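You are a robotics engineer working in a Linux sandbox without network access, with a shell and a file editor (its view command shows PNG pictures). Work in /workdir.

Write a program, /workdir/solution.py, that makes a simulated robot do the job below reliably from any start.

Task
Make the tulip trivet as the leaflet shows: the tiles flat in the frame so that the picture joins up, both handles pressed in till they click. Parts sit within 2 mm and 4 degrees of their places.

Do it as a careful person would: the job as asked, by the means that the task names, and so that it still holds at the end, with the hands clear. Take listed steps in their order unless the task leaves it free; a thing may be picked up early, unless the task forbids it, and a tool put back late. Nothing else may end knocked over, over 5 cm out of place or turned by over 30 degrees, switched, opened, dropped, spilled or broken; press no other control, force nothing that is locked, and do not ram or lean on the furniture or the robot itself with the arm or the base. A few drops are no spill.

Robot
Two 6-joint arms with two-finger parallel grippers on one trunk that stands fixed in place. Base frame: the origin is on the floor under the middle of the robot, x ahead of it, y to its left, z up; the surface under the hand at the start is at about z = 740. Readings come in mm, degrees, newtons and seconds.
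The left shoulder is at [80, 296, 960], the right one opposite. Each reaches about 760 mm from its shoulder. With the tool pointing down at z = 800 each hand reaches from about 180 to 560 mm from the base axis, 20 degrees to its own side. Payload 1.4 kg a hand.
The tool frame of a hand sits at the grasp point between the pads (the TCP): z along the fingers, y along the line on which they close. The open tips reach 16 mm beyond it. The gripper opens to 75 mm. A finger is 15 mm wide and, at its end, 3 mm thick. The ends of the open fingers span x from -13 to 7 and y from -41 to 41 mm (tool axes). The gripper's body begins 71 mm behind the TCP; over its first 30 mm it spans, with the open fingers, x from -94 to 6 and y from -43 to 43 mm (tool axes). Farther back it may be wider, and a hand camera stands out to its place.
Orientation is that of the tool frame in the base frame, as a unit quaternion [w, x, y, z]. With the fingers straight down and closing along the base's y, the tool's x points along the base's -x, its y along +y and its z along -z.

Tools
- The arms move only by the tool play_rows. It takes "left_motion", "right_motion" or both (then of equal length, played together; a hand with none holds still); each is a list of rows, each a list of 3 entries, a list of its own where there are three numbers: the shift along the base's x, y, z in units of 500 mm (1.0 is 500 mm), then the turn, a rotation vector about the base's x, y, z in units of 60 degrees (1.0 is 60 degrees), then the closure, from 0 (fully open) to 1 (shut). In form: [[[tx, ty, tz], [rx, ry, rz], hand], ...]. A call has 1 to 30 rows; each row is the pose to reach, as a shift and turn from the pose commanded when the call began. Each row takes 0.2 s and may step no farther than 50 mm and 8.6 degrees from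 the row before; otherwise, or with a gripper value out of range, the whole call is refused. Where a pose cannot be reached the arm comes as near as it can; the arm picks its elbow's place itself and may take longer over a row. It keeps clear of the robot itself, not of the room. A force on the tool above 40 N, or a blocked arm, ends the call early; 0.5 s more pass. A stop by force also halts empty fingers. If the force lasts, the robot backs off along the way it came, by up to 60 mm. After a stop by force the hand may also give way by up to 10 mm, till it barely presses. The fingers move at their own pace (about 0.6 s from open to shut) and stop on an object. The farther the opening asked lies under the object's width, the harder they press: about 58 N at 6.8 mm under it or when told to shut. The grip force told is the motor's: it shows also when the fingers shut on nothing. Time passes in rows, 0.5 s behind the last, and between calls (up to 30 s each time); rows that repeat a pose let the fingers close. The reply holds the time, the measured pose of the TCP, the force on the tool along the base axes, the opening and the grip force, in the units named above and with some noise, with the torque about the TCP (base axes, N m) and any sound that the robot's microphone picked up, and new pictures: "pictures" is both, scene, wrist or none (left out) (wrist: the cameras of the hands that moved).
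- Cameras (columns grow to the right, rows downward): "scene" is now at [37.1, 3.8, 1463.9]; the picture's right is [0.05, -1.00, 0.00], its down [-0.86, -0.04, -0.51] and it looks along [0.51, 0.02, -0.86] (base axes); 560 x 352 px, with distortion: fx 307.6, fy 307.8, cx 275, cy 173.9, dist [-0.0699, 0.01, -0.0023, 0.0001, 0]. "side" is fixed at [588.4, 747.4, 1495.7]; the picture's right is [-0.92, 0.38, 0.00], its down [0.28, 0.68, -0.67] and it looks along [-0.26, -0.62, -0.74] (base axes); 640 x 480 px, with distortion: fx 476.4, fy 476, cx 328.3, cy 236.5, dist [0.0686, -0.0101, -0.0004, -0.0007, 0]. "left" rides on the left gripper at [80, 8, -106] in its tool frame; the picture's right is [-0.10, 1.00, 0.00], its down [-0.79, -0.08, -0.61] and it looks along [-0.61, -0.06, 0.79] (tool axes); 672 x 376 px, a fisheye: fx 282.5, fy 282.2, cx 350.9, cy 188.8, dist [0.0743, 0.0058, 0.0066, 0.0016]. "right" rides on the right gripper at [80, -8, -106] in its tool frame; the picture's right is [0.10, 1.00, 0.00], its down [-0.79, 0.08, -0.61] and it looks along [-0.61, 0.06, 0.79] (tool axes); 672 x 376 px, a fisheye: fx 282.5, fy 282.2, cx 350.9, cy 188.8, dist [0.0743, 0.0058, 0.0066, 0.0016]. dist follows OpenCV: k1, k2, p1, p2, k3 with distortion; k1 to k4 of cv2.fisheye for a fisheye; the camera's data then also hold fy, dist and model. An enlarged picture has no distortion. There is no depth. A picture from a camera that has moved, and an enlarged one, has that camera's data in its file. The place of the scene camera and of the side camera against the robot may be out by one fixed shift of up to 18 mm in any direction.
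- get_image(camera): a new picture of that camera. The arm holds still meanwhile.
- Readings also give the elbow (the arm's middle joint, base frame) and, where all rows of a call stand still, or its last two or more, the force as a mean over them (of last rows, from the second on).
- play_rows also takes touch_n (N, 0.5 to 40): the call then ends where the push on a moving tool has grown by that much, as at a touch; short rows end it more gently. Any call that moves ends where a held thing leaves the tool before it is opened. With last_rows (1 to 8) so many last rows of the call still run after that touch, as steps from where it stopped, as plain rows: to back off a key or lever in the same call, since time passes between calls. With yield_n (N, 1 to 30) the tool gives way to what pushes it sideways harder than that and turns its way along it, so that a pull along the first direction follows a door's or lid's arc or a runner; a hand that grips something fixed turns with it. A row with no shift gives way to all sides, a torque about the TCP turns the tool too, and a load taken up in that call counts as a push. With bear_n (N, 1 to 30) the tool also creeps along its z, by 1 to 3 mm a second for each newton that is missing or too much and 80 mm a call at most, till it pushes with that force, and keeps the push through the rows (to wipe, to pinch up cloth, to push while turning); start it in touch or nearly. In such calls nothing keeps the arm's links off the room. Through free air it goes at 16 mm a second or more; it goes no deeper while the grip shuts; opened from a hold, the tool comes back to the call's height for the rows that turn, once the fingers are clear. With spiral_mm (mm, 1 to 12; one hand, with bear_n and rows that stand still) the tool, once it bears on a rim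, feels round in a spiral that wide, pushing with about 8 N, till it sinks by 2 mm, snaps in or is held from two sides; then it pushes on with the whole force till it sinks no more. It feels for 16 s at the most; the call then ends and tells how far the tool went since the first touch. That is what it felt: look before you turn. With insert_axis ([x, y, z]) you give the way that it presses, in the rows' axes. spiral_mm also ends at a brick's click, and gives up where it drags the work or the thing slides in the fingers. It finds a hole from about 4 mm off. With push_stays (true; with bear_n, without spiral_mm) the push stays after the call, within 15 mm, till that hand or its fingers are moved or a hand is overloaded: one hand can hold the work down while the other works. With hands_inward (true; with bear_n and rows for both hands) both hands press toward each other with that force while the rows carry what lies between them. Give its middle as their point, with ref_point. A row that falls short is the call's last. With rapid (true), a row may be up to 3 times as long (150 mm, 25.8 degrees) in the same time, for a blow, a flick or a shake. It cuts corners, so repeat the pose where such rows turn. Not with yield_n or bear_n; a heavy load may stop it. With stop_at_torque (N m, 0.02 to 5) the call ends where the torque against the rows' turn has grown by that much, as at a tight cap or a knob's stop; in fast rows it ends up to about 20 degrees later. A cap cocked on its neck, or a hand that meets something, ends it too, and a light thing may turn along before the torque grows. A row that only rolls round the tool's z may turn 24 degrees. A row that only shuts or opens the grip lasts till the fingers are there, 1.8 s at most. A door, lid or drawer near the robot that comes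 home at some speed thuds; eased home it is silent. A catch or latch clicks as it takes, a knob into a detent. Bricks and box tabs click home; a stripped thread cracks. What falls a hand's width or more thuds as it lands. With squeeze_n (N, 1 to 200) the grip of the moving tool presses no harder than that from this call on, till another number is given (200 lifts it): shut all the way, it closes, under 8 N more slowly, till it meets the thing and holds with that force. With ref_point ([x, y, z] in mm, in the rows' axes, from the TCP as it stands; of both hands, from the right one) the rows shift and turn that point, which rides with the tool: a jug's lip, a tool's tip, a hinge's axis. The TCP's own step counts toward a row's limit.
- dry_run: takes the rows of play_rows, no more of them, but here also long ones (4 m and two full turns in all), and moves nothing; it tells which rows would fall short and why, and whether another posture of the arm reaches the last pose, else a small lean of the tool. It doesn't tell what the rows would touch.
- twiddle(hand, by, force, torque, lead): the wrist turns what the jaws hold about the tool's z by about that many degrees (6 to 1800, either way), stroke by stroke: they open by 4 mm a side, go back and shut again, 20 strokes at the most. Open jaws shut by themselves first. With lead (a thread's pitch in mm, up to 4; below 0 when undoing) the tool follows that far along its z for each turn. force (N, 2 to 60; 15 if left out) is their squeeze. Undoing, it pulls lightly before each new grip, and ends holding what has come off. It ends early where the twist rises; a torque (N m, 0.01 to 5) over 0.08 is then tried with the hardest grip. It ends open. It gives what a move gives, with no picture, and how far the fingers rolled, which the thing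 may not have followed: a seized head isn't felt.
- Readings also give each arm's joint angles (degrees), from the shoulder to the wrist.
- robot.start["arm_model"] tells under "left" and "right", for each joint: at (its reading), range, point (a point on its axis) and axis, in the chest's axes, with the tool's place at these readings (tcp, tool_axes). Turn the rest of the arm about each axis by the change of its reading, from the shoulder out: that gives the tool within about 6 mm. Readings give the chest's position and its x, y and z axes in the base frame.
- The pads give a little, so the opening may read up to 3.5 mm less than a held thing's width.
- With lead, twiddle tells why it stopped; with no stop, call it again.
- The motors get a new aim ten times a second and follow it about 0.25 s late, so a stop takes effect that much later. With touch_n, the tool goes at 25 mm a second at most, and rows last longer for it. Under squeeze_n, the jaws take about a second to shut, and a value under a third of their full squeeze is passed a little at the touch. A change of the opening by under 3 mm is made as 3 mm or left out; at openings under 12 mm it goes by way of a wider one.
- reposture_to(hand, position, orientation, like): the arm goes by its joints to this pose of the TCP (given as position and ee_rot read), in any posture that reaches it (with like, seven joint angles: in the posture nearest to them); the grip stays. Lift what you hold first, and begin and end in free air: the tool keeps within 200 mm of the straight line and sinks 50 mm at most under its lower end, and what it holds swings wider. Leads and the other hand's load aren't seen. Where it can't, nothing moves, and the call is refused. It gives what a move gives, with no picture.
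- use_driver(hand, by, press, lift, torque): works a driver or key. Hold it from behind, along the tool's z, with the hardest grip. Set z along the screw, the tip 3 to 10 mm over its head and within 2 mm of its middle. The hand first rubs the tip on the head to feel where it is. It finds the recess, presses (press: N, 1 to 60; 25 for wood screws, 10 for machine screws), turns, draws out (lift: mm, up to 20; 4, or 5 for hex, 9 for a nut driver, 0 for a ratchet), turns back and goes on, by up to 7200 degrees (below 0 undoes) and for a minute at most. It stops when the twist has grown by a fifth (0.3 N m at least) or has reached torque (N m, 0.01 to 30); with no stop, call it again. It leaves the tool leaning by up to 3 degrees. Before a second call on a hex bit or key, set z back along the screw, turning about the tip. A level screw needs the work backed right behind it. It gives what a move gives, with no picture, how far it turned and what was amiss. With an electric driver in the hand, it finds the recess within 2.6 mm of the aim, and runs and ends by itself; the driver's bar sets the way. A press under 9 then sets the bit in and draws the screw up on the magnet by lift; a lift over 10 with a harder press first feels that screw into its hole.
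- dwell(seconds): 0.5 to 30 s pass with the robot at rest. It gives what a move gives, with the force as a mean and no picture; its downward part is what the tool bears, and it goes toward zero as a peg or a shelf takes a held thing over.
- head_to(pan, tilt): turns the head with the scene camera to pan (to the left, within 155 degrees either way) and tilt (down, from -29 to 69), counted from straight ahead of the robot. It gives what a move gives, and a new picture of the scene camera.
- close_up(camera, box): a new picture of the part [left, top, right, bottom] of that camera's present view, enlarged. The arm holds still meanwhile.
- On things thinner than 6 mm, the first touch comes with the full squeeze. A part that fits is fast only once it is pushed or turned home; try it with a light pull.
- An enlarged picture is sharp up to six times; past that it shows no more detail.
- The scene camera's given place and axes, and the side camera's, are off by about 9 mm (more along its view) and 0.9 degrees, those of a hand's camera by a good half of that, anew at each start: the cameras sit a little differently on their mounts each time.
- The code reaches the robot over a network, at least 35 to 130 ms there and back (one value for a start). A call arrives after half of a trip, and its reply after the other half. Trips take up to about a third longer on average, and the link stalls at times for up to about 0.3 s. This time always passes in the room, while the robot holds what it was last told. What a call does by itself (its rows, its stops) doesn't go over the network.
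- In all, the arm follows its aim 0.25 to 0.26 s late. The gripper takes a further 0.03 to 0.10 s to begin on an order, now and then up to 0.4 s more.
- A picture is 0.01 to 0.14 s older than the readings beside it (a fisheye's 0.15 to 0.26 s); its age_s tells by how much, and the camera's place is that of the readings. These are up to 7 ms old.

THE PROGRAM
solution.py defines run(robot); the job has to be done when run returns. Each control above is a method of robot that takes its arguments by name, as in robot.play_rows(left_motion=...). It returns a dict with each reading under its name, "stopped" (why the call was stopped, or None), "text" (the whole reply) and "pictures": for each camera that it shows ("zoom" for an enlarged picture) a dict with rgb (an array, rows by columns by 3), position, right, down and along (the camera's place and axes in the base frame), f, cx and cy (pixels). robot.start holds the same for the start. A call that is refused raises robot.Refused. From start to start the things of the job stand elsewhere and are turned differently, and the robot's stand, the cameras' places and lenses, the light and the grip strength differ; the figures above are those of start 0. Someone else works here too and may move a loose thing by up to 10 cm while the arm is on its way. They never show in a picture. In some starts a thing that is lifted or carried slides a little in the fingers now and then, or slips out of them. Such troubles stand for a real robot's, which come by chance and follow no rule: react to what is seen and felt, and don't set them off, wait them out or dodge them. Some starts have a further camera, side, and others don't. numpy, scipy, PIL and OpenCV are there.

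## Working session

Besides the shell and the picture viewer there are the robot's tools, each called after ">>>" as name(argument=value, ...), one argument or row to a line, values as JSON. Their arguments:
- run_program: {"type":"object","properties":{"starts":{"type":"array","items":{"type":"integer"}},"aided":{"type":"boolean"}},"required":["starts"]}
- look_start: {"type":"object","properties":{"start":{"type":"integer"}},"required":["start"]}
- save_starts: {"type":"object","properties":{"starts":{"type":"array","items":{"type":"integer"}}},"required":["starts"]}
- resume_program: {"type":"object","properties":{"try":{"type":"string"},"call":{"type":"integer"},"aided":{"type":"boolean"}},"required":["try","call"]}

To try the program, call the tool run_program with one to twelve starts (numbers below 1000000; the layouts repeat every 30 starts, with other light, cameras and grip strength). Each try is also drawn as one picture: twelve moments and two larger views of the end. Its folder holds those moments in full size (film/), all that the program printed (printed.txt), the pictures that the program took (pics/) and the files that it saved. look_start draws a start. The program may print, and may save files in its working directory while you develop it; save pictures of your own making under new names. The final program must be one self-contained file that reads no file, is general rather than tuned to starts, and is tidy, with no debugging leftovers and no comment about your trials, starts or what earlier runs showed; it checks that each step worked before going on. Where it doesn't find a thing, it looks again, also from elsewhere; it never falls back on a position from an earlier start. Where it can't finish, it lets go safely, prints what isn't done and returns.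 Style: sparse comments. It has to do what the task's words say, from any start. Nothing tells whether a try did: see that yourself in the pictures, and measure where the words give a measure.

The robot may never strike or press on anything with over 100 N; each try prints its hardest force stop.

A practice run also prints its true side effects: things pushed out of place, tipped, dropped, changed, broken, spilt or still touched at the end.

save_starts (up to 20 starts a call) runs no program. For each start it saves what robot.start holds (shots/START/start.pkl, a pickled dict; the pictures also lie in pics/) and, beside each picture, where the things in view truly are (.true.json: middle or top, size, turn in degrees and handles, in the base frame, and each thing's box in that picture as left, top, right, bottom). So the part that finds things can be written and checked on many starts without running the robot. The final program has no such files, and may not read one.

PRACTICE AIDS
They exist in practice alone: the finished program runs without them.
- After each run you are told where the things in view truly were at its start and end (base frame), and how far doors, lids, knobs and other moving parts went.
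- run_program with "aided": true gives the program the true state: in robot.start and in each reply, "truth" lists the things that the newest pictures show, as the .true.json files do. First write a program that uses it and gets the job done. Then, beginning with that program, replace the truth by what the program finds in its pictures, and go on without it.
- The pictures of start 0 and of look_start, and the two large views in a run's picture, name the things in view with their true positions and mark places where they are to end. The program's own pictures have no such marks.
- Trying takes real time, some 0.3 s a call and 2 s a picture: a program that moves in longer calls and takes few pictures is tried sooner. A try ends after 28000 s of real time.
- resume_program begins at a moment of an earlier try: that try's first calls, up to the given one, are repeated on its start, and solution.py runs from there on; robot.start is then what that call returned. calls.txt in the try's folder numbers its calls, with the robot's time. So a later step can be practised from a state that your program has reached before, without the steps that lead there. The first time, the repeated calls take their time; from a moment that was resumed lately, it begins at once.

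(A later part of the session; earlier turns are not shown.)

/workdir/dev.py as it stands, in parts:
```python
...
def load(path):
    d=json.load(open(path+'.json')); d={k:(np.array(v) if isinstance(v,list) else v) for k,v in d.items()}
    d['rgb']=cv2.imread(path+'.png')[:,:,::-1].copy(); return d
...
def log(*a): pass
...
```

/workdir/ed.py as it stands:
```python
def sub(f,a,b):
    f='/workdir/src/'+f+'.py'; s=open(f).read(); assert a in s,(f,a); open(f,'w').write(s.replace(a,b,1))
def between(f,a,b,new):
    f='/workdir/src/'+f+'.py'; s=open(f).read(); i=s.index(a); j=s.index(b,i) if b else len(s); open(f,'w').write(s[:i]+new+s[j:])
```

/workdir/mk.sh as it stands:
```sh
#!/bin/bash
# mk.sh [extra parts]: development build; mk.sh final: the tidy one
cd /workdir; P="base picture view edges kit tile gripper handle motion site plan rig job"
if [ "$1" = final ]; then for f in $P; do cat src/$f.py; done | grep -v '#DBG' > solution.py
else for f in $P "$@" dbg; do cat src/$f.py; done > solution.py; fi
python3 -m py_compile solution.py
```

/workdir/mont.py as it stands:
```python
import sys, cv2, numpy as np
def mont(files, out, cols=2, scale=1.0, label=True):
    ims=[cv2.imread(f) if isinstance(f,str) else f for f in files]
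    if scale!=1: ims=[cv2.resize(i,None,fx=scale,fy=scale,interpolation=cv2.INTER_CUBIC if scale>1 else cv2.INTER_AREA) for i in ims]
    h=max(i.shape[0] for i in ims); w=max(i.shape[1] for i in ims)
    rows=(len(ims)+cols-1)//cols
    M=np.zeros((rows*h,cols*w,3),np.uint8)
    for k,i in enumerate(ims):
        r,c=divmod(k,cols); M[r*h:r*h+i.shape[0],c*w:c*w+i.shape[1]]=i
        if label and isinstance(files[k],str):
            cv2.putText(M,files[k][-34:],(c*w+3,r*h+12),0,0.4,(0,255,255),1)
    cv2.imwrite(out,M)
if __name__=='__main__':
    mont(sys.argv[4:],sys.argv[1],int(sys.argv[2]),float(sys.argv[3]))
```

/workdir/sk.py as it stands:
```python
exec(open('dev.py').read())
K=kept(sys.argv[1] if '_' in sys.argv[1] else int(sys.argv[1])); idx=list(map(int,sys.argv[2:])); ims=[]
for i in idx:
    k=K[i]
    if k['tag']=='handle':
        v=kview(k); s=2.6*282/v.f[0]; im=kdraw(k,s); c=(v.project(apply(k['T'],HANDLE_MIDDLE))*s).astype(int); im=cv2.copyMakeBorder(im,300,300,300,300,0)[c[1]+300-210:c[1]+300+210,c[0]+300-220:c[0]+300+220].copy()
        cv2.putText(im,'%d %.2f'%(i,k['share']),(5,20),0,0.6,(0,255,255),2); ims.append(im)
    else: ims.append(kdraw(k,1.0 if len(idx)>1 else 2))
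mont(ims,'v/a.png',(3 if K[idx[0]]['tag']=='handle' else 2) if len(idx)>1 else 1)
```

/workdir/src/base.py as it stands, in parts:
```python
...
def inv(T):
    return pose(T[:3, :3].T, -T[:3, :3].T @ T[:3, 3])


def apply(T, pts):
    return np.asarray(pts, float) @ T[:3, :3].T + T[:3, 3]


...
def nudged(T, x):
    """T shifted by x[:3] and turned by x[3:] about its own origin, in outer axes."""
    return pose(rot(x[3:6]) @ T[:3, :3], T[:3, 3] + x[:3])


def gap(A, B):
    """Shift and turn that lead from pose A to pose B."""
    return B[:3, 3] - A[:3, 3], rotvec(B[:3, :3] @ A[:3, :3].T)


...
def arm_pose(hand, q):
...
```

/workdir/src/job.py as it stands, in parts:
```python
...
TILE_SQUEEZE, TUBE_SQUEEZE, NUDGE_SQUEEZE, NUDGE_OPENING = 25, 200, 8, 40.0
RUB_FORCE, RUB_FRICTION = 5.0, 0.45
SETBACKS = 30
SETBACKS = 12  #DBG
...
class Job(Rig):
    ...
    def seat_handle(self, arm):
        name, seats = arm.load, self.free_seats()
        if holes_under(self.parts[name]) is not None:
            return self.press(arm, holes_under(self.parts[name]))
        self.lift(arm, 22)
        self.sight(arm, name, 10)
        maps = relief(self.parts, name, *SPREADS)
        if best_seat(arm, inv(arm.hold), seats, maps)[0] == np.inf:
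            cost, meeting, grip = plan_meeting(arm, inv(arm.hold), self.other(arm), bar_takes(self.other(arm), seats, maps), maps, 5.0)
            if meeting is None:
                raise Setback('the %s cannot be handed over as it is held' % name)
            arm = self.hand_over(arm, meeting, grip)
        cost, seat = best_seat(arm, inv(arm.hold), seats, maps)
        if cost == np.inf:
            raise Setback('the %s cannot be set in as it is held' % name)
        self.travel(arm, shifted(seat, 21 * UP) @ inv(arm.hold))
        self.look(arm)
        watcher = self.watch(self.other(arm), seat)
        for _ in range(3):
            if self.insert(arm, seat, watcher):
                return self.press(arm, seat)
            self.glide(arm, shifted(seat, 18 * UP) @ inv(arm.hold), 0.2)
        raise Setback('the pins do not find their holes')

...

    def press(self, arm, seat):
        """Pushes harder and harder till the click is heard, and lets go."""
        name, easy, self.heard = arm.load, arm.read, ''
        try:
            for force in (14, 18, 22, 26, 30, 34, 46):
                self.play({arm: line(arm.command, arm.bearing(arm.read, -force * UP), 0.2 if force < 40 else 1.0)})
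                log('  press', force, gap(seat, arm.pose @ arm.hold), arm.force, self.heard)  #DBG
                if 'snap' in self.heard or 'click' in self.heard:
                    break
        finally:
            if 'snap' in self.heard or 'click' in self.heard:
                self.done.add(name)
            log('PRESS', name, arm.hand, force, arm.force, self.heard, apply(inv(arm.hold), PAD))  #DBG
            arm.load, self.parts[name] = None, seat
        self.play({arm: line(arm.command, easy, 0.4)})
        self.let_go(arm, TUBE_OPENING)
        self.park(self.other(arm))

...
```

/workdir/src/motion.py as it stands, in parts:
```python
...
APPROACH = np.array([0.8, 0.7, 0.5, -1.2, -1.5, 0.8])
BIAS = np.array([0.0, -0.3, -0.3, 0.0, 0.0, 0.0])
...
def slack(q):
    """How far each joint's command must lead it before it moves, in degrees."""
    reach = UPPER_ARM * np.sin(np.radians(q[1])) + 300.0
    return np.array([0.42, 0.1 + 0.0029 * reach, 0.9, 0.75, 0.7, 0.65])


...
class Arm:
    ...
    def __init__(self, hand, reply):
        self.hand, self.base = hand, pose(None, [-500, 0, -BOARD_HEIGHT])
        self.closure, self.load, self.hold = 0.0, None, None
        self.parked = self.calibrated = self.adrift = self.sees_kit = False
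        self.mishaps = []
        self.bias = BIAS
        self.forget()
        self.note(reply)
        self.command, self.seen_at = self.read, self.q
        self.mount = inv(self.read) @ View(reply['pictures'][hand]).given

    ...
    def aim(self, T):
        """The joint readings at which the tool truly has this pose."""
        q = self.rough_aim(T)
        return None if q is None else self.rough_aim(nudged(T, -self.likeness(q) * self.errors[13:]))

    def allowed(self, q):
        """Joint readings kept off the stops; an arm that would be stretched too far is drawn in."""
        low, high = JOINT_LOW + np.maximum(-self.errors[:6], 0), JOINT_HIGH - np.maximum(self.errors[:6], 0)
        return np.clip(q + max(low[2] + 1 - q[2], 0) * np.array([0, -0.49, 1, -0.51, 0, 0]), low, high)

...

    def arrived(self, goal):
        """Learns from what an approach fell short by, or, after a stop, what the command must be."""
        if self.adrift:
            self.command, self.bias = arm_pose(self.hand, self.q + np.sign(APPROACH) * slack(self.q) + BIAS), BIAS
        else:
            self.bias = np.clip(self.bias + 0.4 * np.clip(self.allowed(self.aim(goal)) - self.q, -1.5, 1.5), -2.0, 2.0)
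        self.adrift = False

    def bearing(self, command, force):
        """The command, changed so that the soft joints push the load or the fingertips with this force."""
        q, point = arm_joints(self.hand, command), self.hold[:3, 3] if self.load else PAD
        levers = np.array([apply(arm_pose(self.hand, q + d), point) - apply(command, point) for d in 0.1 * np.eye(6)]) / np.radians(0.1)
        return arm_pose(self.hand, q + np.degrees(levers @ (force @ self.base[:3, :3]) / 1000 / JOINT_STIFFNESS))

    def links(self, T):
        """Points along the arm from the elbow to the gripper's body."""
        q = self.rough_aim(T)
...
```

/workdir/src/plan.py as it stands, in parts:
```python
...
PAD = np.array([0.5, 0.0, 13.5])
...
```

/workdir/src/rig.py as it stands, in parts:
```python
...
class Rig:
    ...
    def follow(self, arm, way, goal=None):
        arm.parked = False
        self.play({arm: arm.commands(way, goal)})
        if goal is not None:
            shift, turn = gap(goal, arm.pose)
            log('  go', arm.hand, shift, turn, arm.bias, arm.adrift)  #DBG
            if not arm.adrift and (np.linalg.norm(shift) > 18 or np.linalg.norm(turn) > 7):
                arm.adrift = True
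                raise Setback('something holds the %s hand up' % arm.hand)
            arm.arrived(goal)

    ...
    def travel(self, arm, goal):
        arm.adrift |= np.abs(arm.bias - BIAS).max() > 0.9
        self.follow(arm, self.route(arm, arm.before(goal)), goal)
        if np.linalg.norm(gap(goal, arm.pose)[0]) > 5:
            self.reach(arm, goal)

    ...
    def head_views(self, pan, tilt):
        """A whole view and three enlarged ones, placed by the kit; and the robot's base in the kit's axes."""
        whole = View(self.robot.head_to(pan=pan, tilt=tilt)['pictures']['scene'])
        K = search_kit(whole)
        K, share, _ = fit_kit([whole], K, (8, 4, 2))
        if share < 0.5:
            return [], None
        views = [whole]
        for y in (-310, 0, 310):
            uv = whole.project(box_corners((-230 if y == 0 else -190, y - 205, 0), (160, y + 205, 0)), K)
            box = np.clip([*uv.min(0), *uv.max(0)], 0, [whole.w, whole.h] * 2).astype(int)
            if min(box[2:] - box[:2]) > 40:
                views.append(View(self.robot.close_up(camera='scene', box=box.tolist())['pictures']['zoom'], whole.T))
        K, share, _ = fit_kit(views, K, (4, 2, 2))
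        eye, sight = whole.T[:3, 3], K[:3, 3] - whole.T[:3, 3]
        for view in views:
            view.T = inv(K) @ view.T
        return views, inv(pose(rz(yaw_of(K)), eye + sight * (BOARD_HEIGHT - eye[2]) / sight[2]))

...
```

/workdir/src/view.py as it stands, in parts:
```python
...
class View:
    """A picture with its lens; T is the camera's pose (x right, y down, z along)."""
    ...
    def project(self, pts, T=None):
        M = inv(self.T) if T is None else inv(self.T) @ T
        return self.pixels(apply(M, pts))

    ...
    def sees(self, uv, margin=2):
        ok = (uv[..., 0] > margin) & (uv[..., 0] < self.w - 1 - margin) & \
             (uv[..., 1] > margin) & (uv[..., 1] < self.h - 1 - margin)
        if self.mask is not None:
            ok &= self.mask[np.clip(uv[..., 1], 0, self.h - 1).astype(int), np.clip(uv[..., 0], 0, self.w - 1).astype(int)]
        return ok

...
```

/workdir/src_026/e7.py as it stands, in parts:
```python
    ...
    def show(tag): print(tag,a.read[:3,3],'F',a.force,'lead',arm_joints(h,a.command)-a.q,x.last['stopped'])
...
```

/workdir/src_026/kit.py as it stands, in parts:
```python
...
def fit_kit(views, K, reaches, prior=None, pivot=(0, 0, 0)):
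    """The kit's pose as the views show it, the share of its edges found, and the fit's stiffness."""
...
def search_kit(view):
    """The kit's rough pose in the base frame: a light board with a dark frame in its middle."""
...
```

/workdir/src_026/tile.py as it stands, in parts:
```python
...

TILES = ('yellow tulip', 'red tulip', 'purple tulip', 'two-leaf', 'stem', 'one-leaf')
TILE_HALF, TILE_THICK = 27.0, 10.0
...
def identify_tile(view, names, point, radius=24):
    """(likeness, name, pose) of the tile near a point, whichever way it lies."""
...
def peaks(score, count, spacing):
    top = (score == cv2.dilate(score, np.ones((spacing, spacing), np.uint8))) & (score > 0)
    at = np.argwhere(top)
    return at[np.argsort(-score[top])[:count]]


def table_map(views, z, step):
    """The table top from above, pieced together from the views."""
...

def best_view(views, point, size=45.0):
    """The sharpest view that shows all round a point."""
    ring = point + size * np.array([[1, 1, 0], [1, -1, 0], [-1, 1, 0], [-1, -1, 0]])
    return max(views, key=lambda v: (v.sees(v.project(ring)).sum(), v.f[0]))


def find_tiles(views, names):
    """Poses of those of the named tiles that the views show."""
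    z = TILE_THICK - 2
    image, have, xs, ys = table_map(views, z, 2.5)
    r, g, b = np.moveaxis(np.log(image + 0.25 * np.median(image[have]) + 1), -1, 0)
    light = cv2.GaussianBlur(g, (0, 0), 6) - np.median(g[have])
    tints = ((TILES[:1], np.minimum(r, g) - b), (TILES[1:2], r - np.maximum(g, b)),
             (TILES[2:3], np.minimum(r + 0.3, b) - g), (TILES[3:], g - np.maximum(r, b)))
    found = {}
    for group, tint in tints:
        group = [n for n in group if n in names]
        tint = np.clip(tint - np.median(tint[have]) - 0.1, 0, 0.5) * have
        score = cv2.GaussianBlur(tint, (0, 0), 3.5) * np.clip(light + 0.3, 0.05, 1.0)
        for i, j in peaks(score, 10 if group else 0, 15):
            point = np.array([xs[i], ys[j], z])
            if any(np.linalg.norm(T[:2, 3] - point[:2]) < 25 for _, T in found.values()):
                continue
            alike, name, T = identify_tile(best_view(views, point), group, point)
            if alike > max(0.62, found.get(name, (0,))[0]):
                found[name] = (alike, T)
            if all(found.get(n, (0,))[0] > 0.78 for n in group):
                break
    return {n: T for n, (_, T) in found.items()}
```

```bash
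cd /workdir; awk '$1>=30 && $1<=72' runs/028_start41/log.txt | grep -v '  go ' | cut -c1-420; python3 sk.py 028_start41 13 15 16
```

```text
 30  12   kit left 0.80 [-1.34 0.13 -1.93] [0.36 -0.76 0.01] [0.10 0.31 0.47 0.05 0.15 0.06]
 30  14   spot red tulip 0.91 [0.13 0.41 -0.10] [-0.12 0.06 -0.19]
 33  14 plan red tulip right 1.42 67.00 lean 20.00 [0.00 0.00 -2.64] False
 38  14   kit right 0.75 [-0.19 -3.3 0.55] [-1.04 0.26 0.06] [0.49 0.69 0.71 0.10 0.13 0.12]
 38  16   spot red tulip 0.18 [-15.9 10.4 22.5] [-64.3 17.2 -162.2]
 38  16 setback: the red tulip is not where it was
 45  16   base [0.05 0.03 0.00] [0.00 0.00 -0.01]
 49  16   base [-0.11 2.61 0.00] [0.00 0.00 0.07]
 53  16   base [3.3 -4.5 0.00] [0.00 0.00 0.02]
 57  16   base [-2.95 0.77 0.00] [0.00 0.00 -0.04]
 60  16   kit left 0.99 [-0.15 0.48 -0.87] [0.13 0.38 -0.33] [0.24 0.62 0.58 0.09 0.11 0.10]
 60  17 survey {'yellow': ([-110.0, -365.0, 8.0], 18), 'purple': ([67.0, 360.0, 10.0], 1), 'two-le': ([-48.0, -238.0, 9.0], 1), 'one-le': ([45.0, 205.0, 10.0], 0), 'stem': ([94.0, -178.0, 9.0], 0), 'first ': ([-11.0, -388.0, -6.0], 125), 'second': ([-112.0, 344.0, -4.0], 103), 'red tu': ([-176.0, 14.0, 2.0], 1)}
 60  17 plan red tulip right 1.92 67.00 lean 21.04 [0.00 0.00 -2.64] False
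 64  17   kit right 0.67 [0.91 1.11 -1.71] [-0.23 -0.24 0.06] [0.42 0.72 0.61 0.15 0.11 0.19]
 64  19   spot red tulip 0.98 [0.81 -5.1 -3.6] [-1.13 0.17 -0.41]
 64  19 plan red tulip right 0.93 67.00 lean 19.96 [0.00 0.00 -2.64] False
 66  19   kit right 0.85 [-1.50 -1.35 1.98] [-0.12 0.18 -0.06] [0.76 1.56 0.57 0.15 0.10 0.30]
 66  21   spot red tulip 0.96 [-1.13 -0.15 0.76] [-0.18 0.11 -0.11]
 66  21   at grip [1.13 -1.07 -0.34] [0.11 0.07 -0.02]
 67  21   gripped 53.10 21.80
 70  21   kit right 0.94 [2.98 -0.69 1.94] [0.19 -0.32 -0.09] [0.08 0.07 0.04 0.03 0.05 0.05]
 70  23   spot red tulip 0.91 [0.10 -1.07 -0.11] [0.08 0.09 0.48]
```

View /workdir/v/a.png

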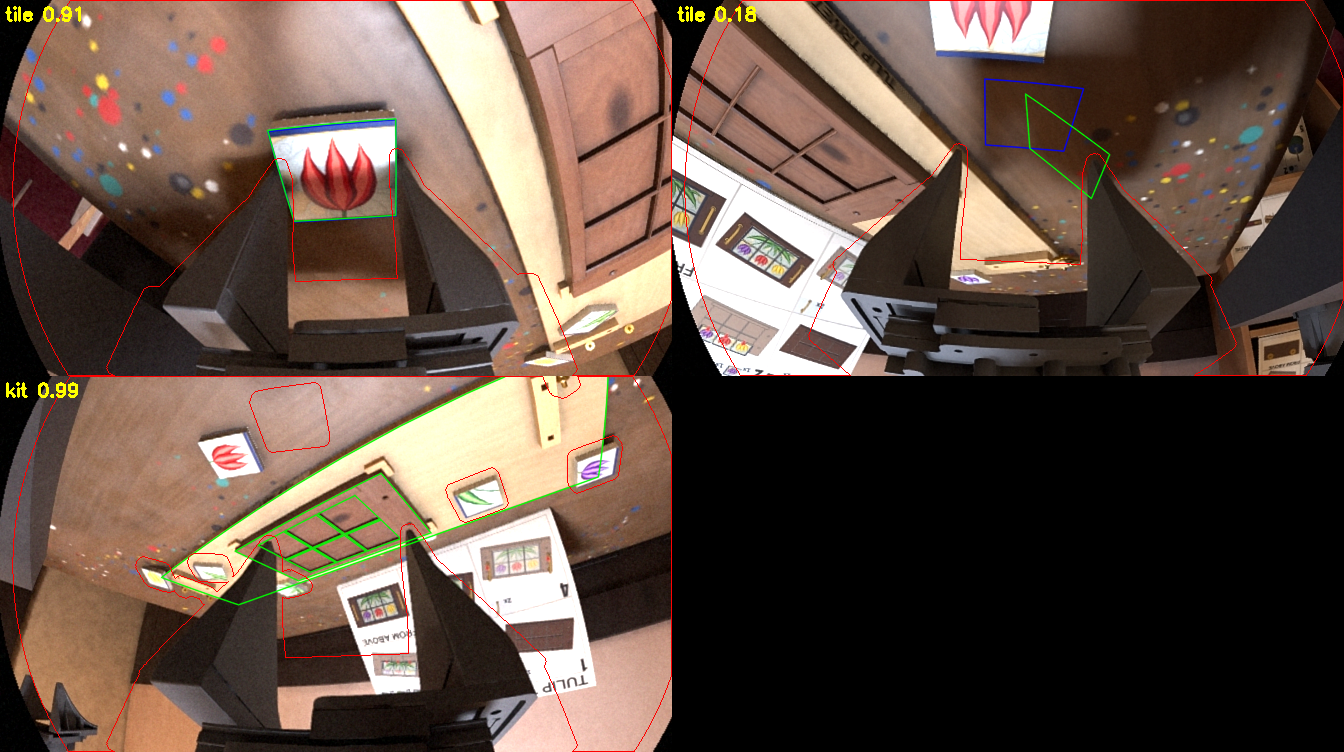

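```bash
cd /workdir; ls runs/028_start41/pics | grep png | awk -F_ '$1>=41 && $1<=58' | tr '\n' ' '; python3 - <<'E'
exec(open('dev.py').read())
fs=[f for f in sorted(glob.glob('runs/028_start41/pics/*.png')) if 41<=int(f.split('/')[-1][:3])<=45]
mont([cv2.resize(cv2.imread(f),(640,400)) for f in fs],'v/a.png',2)
E
```

```text
041_left.png 052_right.png 058_scene.png 
```

View /workdir/v/a.png

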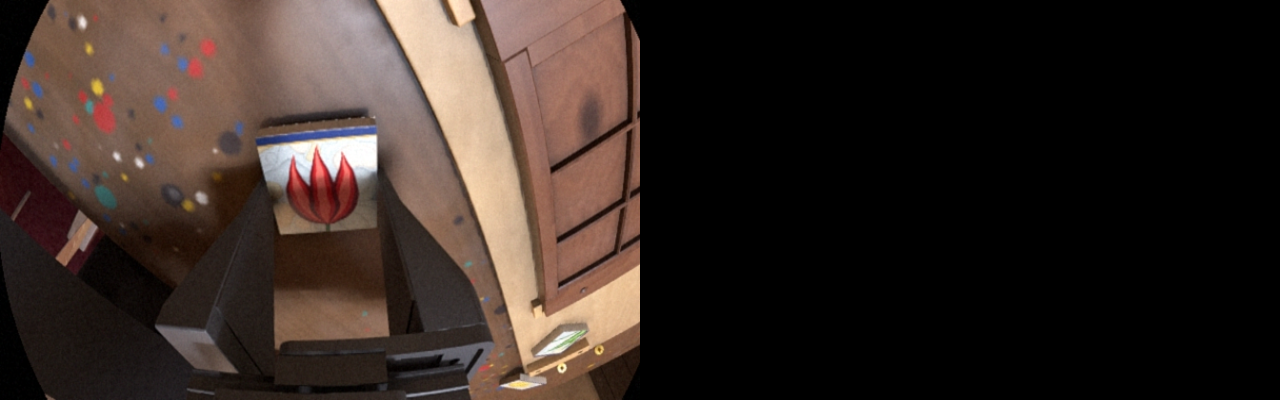

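```bash
cd /workdir; ls runs/028_start41/pics | grep png | awk -F_ '$1>=55 && $1<=100' | tr '\n' ' '; cat > /tmp/q.py <<'E'
exec(open('dev.py').read())
fs=[f for f in sorted(glob.glob('runs/028_start41/pics/*.png')) if int(f.split('/')[-1][:3])>=58][:4]
mont([cv2.resize(cv2.imread(f),(640,400)) for f in fs],'v/a.png',2)
V=[View(load(f[:-4])) for f in fs]
K=search_kit(V[0]); K,q,_=fit_kit(V[:1],K,(8,4,2))
for v in V: v.T=V[0].T
K,q,_=fit_kit(V,K,(4,2,2))
for v in V: v.T=inv(K)@v.T
print(find_tiles(V,['red tulip']).keys())
print(identify_tile(best_view(V,np.array([-176,10,8.])),['red tulip'],np.array([-176,10,8.]))[:2])
print(identify_tile(best_view(V,np.array([-176,10,-3.])),['red tulip'],np.array([-176,10,-3.]))[:2])
z=8;image, have, xs, ys = table_map(V, z, 2.5)
r, g, b = np.moveaxis(np.log(image + 0.25 * np.median(image[have]) + 1), -1, 0)
light = cv2.GaussianBlur(g, (0, 0), 6) - np.median(g[have])
tint=r - np.maximum(g, b); tint = np.clip(tint - np.median(tint[have]) - 0.1, 0, 0.5) * have
score = cv2.GaussianBlur(tint, (0, 0), 3.5) * np.clip(light + 0.3, 0.05, 1.0)
for i,j in peaks(score,16,15): print(xs[i],ys[j],round(float(score[i,j]),3),round(float(light[i,j]),2))
E
python3 /tmp/q.py
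```

```text
058_scene.png 059_zoom.png 060_zoom.png 061_zoom.png 062_scene.png 063_zoom.png 064_zoom.png 065_zoom.png 066_scene.png 067_zoom.png 068_zoom.png 069_zoom.png 070_scene.png 071_zoom.png 072_zoom.png 073_zoom.png 077_left.png 082_right.png 085_right.png 090_right.png 093_right.png 097_right.png 099_right.png dict_keys([])
(0.9468337893486023, 'red tulip')
(0.9502926468849182, 'red tulip')
-160.0 -267.5 0.045 -0.03
-305.0 -595.0 0.037 0.09
-257.5 187.5 0.024 0.28
-307.5 -545.0 0.02 0.05
-265.0 -605.0 0.018 -0.91
-90.0 -607.5 0.018 -0.97
-207.5 -620.0 0.018 -0.99
-50.0 -620.0 0.017 -1.05
-167.5 -620.0 0.017 -0.96
130.0 25.0 0.014 0.04
-230.0 -457.5 0.013 0.04
-262.5 -457.5 0.011 -0.01
-160.0 -377.5 0.009 -0.11
-192.5 397.5 0.009 -0.09
-132.5 412.5 0.009 -0.18
-165.0 -307.5 0.009 -0.06
```

View /workdir/v/a.png

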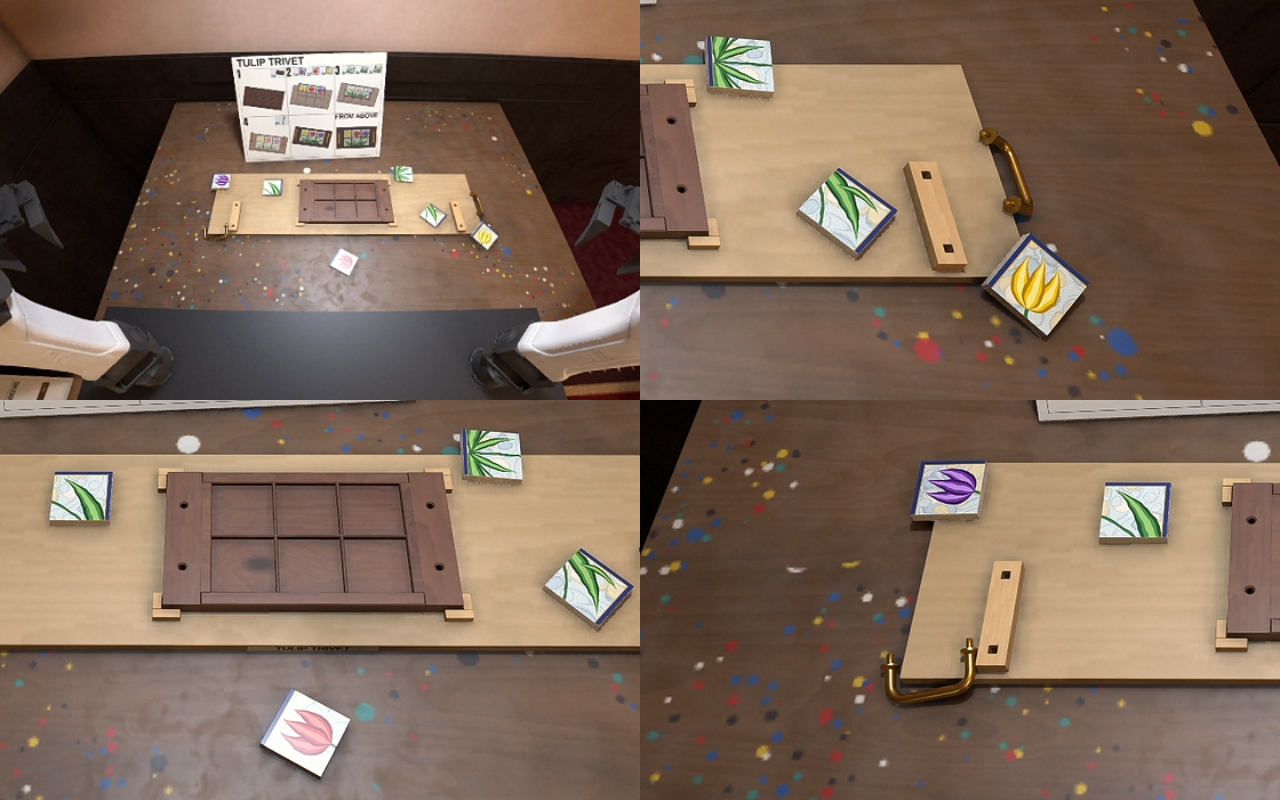

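```bash
cd /workdir; cat > /tmp/p5.py <<'E'
from ed import *
sub('tile','''             (TILES[2:3], np.minimum(r + 0.3, b) - g), (TILES[3:], g - np.maximum(r, b)))
''','''             (TILES[2:3], np.minimum(r + 0.3, b) - g), (TILES[3:], g - np.maximum(r, b)),
             (TILES, cv2.GaussianBlur(b, (0, 0), 5) - cv2.GaussianBlur(b, (0, 0), 16)))
''')
sub('tile','group = [n for n in group if n in names]','group = [n for n in group if n in names and found.get(n, (0,))[0] <= 0.78]')
sub('tile','''    """Poses of those of the named tiles that the views show."""''','''    """Poses of those of the named tiles that the views show; sought by their tints, and last as pale patches."""''')
between('motion','''    def arrived(self, goal):''','''    def bearing(''','''    def arrived(self, goal):
        """Learns from what an approach fell short by, or, after a stop, what the command must be.

        The joints' bias takes up small misses; the rest trims the command, by 10 mm at most.
        """
        if self.adrift:
            self.bias, self.trim, self.adrift = BIAS, np.zeros(6), False
            self.command = arm_pose(self.hand, self.q + np.sign(APPROACH) * slack(self.q) + BIAS)
            return
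        wanted = self.bias + 0.4 * (self.allowed(self.aim(goal)) - self.q)
        bias = np.clip(wanted, BIAS - 0.9, BIAS + 0.9)
        rest = np.concatenate(gap(arm_pose(self.hand, self.q + bias), arm_pose(self.hand, self.q + wanted)))
        if np.linalg.norm((self.trim + rest)[:3]) < 10:
            self.bias, self.trim, self.command = bias, self.trim + rest, nudged(self.command, -rest)

''')
sub('motion','''        self.bias = BIAS
''','''        self.bias, self.trim = BIAS, np.zeros(6)
''')
sub('rig','arm.adrift |= np.abs(arm.bias - BIAS).max() > 0.9','arm.adrift |= np.linalg.norm(arm.trim[:3]) > 4')
sub('rig',"arm.bias, arm.adrift)  #DBG","arm.bias, arm.trim[:3], arm.adrift)  #DBG")
sub('job','''    def press(self, arm, seat):
        """Pushes harder and harder till the click is heard, and lets go."""''','''    def press(self, arm, seat, forces=PRESS_FORCES):
        """Pushes harder and harder till the click is heard, and lets go."""''')
sub('job','for force in (14, 18, 22, 26, 30, 34, 46):','for force in forces:')
sub('job','''                return self.press(arm, seat)
''','''                in_middle = abs(apply(inv(arm.hold), PAD)[0]) < 9
                return self.press(arm, seat, PRESS_FORCES if in_middle else PRESS_FORCES[:3])
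''')
sub('job','''RUB_FORCE, RUB_FRICTION = 5.0, 0.45
''','''RUB_FORCE, RUB_FRICTION, PRESS_FORCES = 5.0, 0.45, (14, 18, 22, 26, 30, 34, 46)
''')
E
python3 /tmp/p5.py; python3 /tmp/q.py | head -1; cat > t_sv.py <<'E'
exec(open('dev.py').read())
for d in sorted(glob.glob('runs/02[78]_start*')):
    fs=[f for f in sorted(glob.glob(d+'/pics/*.png')) if not f.split('/')[-1].startswith('000')][:4]
    V=[View(load(f[:-4])) for f in fs]
    K=search_kit(V[0]); K,q,_=fit_kit(V[:1],K,(8,4,2))
    for v in V: v.T=V[0].T
    K,q,_=fit_kit(V,K,(4,2,2))
    for v in V: v.T=inv(K)@v.T
    t=time.time(); F=find_tiles(V,TILES); t=time.time()-t
    z=8;image, have, xs, ys = table_map(V, z, 2.5)
    r, g, b = np.moveaxis(np.log(image + 0.25 * np.median(image[have]) + 1), -1, 0)
    light = cv2.GaussianBlur(g, (0, 0), 6) - np.median(g[have])
    tint=cv2.GaussianBlur(b, (0, 0), 5) - cv2.GaussianBlur(b, (0, 0), 16); tint = np.clip(tint - np.median(tint[have]) - 0.1, 0, 0.5) * have
    score = cv2.GaussianBlur(tint, (0, 0), 3.5) * np.clip(light + 0.3, 0.05, 1.0)
    P=np.array([[xs[i],ys[j]] for i,j in peaks(score,30,15)])
    out=[]
    for n,T in F.items():
        dd=np.linalg.norm(P-T[:2,3],axis=1); out.append((int(dd.argmin()),int(dd.min())))
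    print(d[5:],len(F),round(t,1),out)
E
python3 t_sv.py
```

```text
dict_keys(['red tulip'])
027_start13 6 0.7 [(9, 28), (12, 28), (5, 4), (8, 10), (7, 12), (2, 17)]
027_start16 6 0.8 [(9, 27), (15, 24), (5, 7), (10, 14), (8, 14), (6, 9)]
027_start17 6 0.6 [(11, 13), (12, 24), (10, 10), (8, 10), (7, 6), (9, 9)]
027_start19 6 0.7 [(13, 12), (15, 25), (8, 8), (9, 15), (11, 16), (10, 12)]
027_start3 6 1.9 [(10, 13), (11, 23), (7, 1), (6, 10), (8, 8), (5, 6)]
028_start30 5 18.8 [(10, 27), (7, 6), (9, 14), (8, 12), (20, 2)]
028_start31 6 0.6 [(12, 3), (22, 12), (5, 2), (7, 15), (9, 15), (8, 7)]
028_start32 6 0.7 [(10, 12), (13, 26), (8, 7), (7, 12), (11, 11), (5, 13)]
028_start34 6 1.2 [(18, 16), (14, 32), (6, 7), (7, 15), (5, 9), (8, 3)]
028_start35 6 1.5 [(12, 16), (20, 29), (10, 11), (7, 14), (5, 6), (4, 11)]
028_start36 6 0.9 [(8, 12), (18, 26), (9, 13), (6, 19), (4, 17), (11, 8)]
028_start37 6 0.7 [(10, 12), (20, 17), (6, 7), (8, 14), (9, 3), (5, 11)]
028_start38 6 0.9 [(12, 13), (13, 23), (9, 6), (7, 14), (10, 14), (6, 6)]
028_start39 6 0.7 [(9, 18), (12, 27), (6, 3), (7, 12), (3, 16), (5, 16)]
028_start41 6 0.6 [(8, 16), (25, 49), (7, 3), (11, 14), (9, 12), (6, 12)]
```

```bash
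cd /workdir; head -8 runs/028_start30/log.txt | cut -c1-400; python3 - <<'E'
exec(open('dev.py').read())
d='runs/028_start30'
fs=[f for f in sorted(glob.glob(d+'/pics/*.png')) if not f.split('/')[-1].startswith('000')][:4]
mont([cv2.resize(cv2.imread(f),(640,400)) for f in fs],'v/a.png',2)
E
```

```text
  5   0   base [23.2 -79.3 0.00] [0.00 0.00 -1.08]
  9   0   base [-0.99 -0.63 0.00] [0.00 0.00 0.05]
  9   0 survey {'red tu': ([-75.0, 179.0, 10.0], 1), 'purple': ([-29.0, 383.0, 8.0], 16), 'two-le': ([-46.0, -260.0, 9.0], 1), 'one-le': ([44.0, 205.0, 10.0], 0), 'stem': ([113.0, -131.0, 5.0], 22), 'first ': ([-35.0, 318.0, 38.0], 0), 'second': ([-15.0, -363.0, 7.0], 77), 'yellow': ([115.0, -331.0, 8.0], 15)}
 10   0   go left [1.71 -0.09 1.07] [-0.24 -0.34 0.34] [0.00 -0.30 -0.30 0.00 0.00 0.00] False
 12   0   mount left 0.97 [-0.69 -4.4 -3.2] [0.47 -0.08 -0.29]
 12   1   kit left 0.97 [-8.4 9.0 -1.13] [0.11 5.7 0.27] [0.21 0.23 0.29 0.04 0.11 0.04]
 13   2   go left [-0.07 0.06 -0.24] [0.11 -0.11 -0.28] [-0.05 -0.28 -0.21 0.03 0.08 -0.09] False
 14   2   kit left 1.00 [1.60 2.62 -2.24] [0.55 -0.07 -0.08] [0.21 0.34 0.33 0.07 0.11 0.05]
```

View /workdir/v/a.png

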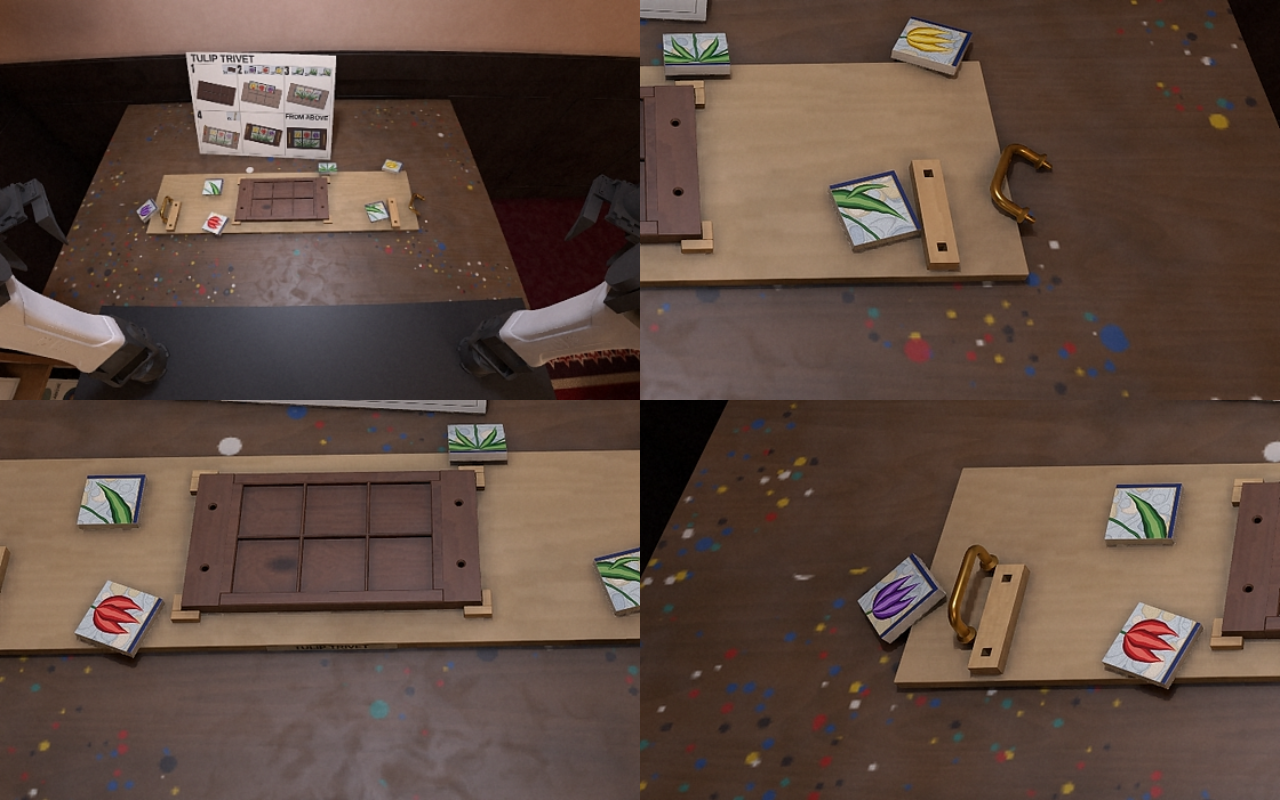

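```bash
cd /workdir; cat > /tmp/q.py <<'E'
exec(open('dev.py').read())
d='runs/028_start30'
fs=[f for f in sorted(glob.glob(d+'/pics/*.png')) if not f.split('/')[-1].startswith('000')][:4]
V=[View(load(f[:-4])) for f in fs]
K=search_kit(V[0]); K,q,_=fit_kit(V[:1],K,(8,4,2))
for v in V: v.T=V[0].T
K,q,_=fit_kit(V,K,(4,2,2))
for v in V: v.T=inv(K)@v.T
z=8;image, have, xs, ys = table_map(V, z, 2.5)
r, g, b = np.moveaxis(np.log(image + 0.25 * np.median(image[have]) + 1), -1, 0)
light = cv2.GaussianBlur(g, (0, 0), 6) - np.median(g[have])
tint=np.minimum(r,g)-b; tint = np.clip(tint - np.median(tint[have]) - 0.1, 0, 0.5) * have
score = cv2.GaussianBlur(tint, (0, 0), 3.5) * np.clip(light + 0.3, 0.05, 1.0)
for i,j in peaks(score,10,15):
    p=np.array([xs[i],ys[j],z]); v=best_view(V,p); print(p,round(float(score[i,j]),3),V.index(v),identify_tile(v,['yellow tulip'],p)[0])
p=np.array([115,-331,8.]); print(V.index(best_view(V,p)),[identify_tile(v,['yellow tulip'],p)[0] for v in V[:2]])
E
python3 /tmp/q.py
```

```text
[ 115. -325.    8.] 0.244 0 0.5365317463874817
[  2.5 330.    8. ] 0.119 3 0.2562960684299469
[-60. 325.   8.] 0.087 3 0.2820819020271301
[ -42.5 -357.5    8. ] 0.064 1 0.18881098926067352
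[  27.5 -547.5    8. ] 0.033 0 0.3593384027481079
[ -92.5 -305.     8. ] 0.029 1 0.31949207186698914
[ -32.5 -305.     8. ] 0.027 1 0.3619743585586548
[247.5 -40.    8. ] 0.026 0 0.42013201117515564
[-102.5 -190.     8. ] 0.024 1 0.38419532775878906
[-102.5  242.5    8. ] 0.024 3 0.38561126589775085
0 [0.5365756750106812, 0.9519215822219849]
```

```bash
cd /workdir; cat > /tmp/p6.py <<'E'
from ed import *
between('tile','def best_view(','def find_tiles(','''def best_view(views, point):
    """The sharpest view that shows all round a point."""
    corners = point + 32 * np.array([[1, 1, 0], [1, -1, 0], [-1, 1, 0], [-1, -1, 0]])
    return max(views, key=lambda v: (v.sees(v.project(corners)).sum(), v.f[0]))


''')
sub('rig','(160, y + 205, 0)','(185, y + 205, 0)')
sub('tile','peaks(score, 10 if group else 0, 15)','peaks(score, 14 if group else 0, 15)')
E
python3 /tmp/p6.py; grep -n 'best_view(' src/{tile,handle,job,rig}.py | cut -c1-150; python3 t_sv.py | cut -c1-22 | tr '\n' ';'; ./mk.sh
```

```text
src/tile.py:140:def best_view(views, point):
src/tile.py:164:            alike, name, T = identify_tile(best_view(views, point), group, point)
src/handle.py:185:        share, T = identify_handle(best_view(views, point), point, 18)
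src/job.py:32:            if name in HANDLES or fit_tile(best_view(views, T[:3, 3]), name, T, sure=(1.0, 1.0))[1] > 0.62:
027_start13 6 0.7 [(9,;027_start16 6 0.7 [(9,;027_start17 6 0.7 [(11;027_start19 6 0.8 [(13;027_start3 6 2.0 [(10,;028_start30 6 1.4 [(12;028_start31 6 0.8 [(12;028_start32 6 0.6 [(10;028_start34 6 1.3 [(18;028_start35 6 1.4 [(12;028_start36 6 0.9 [(8,;028_start37 6 0.7 [(10;028_start38 6 1.0 [(12;028_start39 6 0.7 [(9,;028_start41 6 0.8 [(8,;
```

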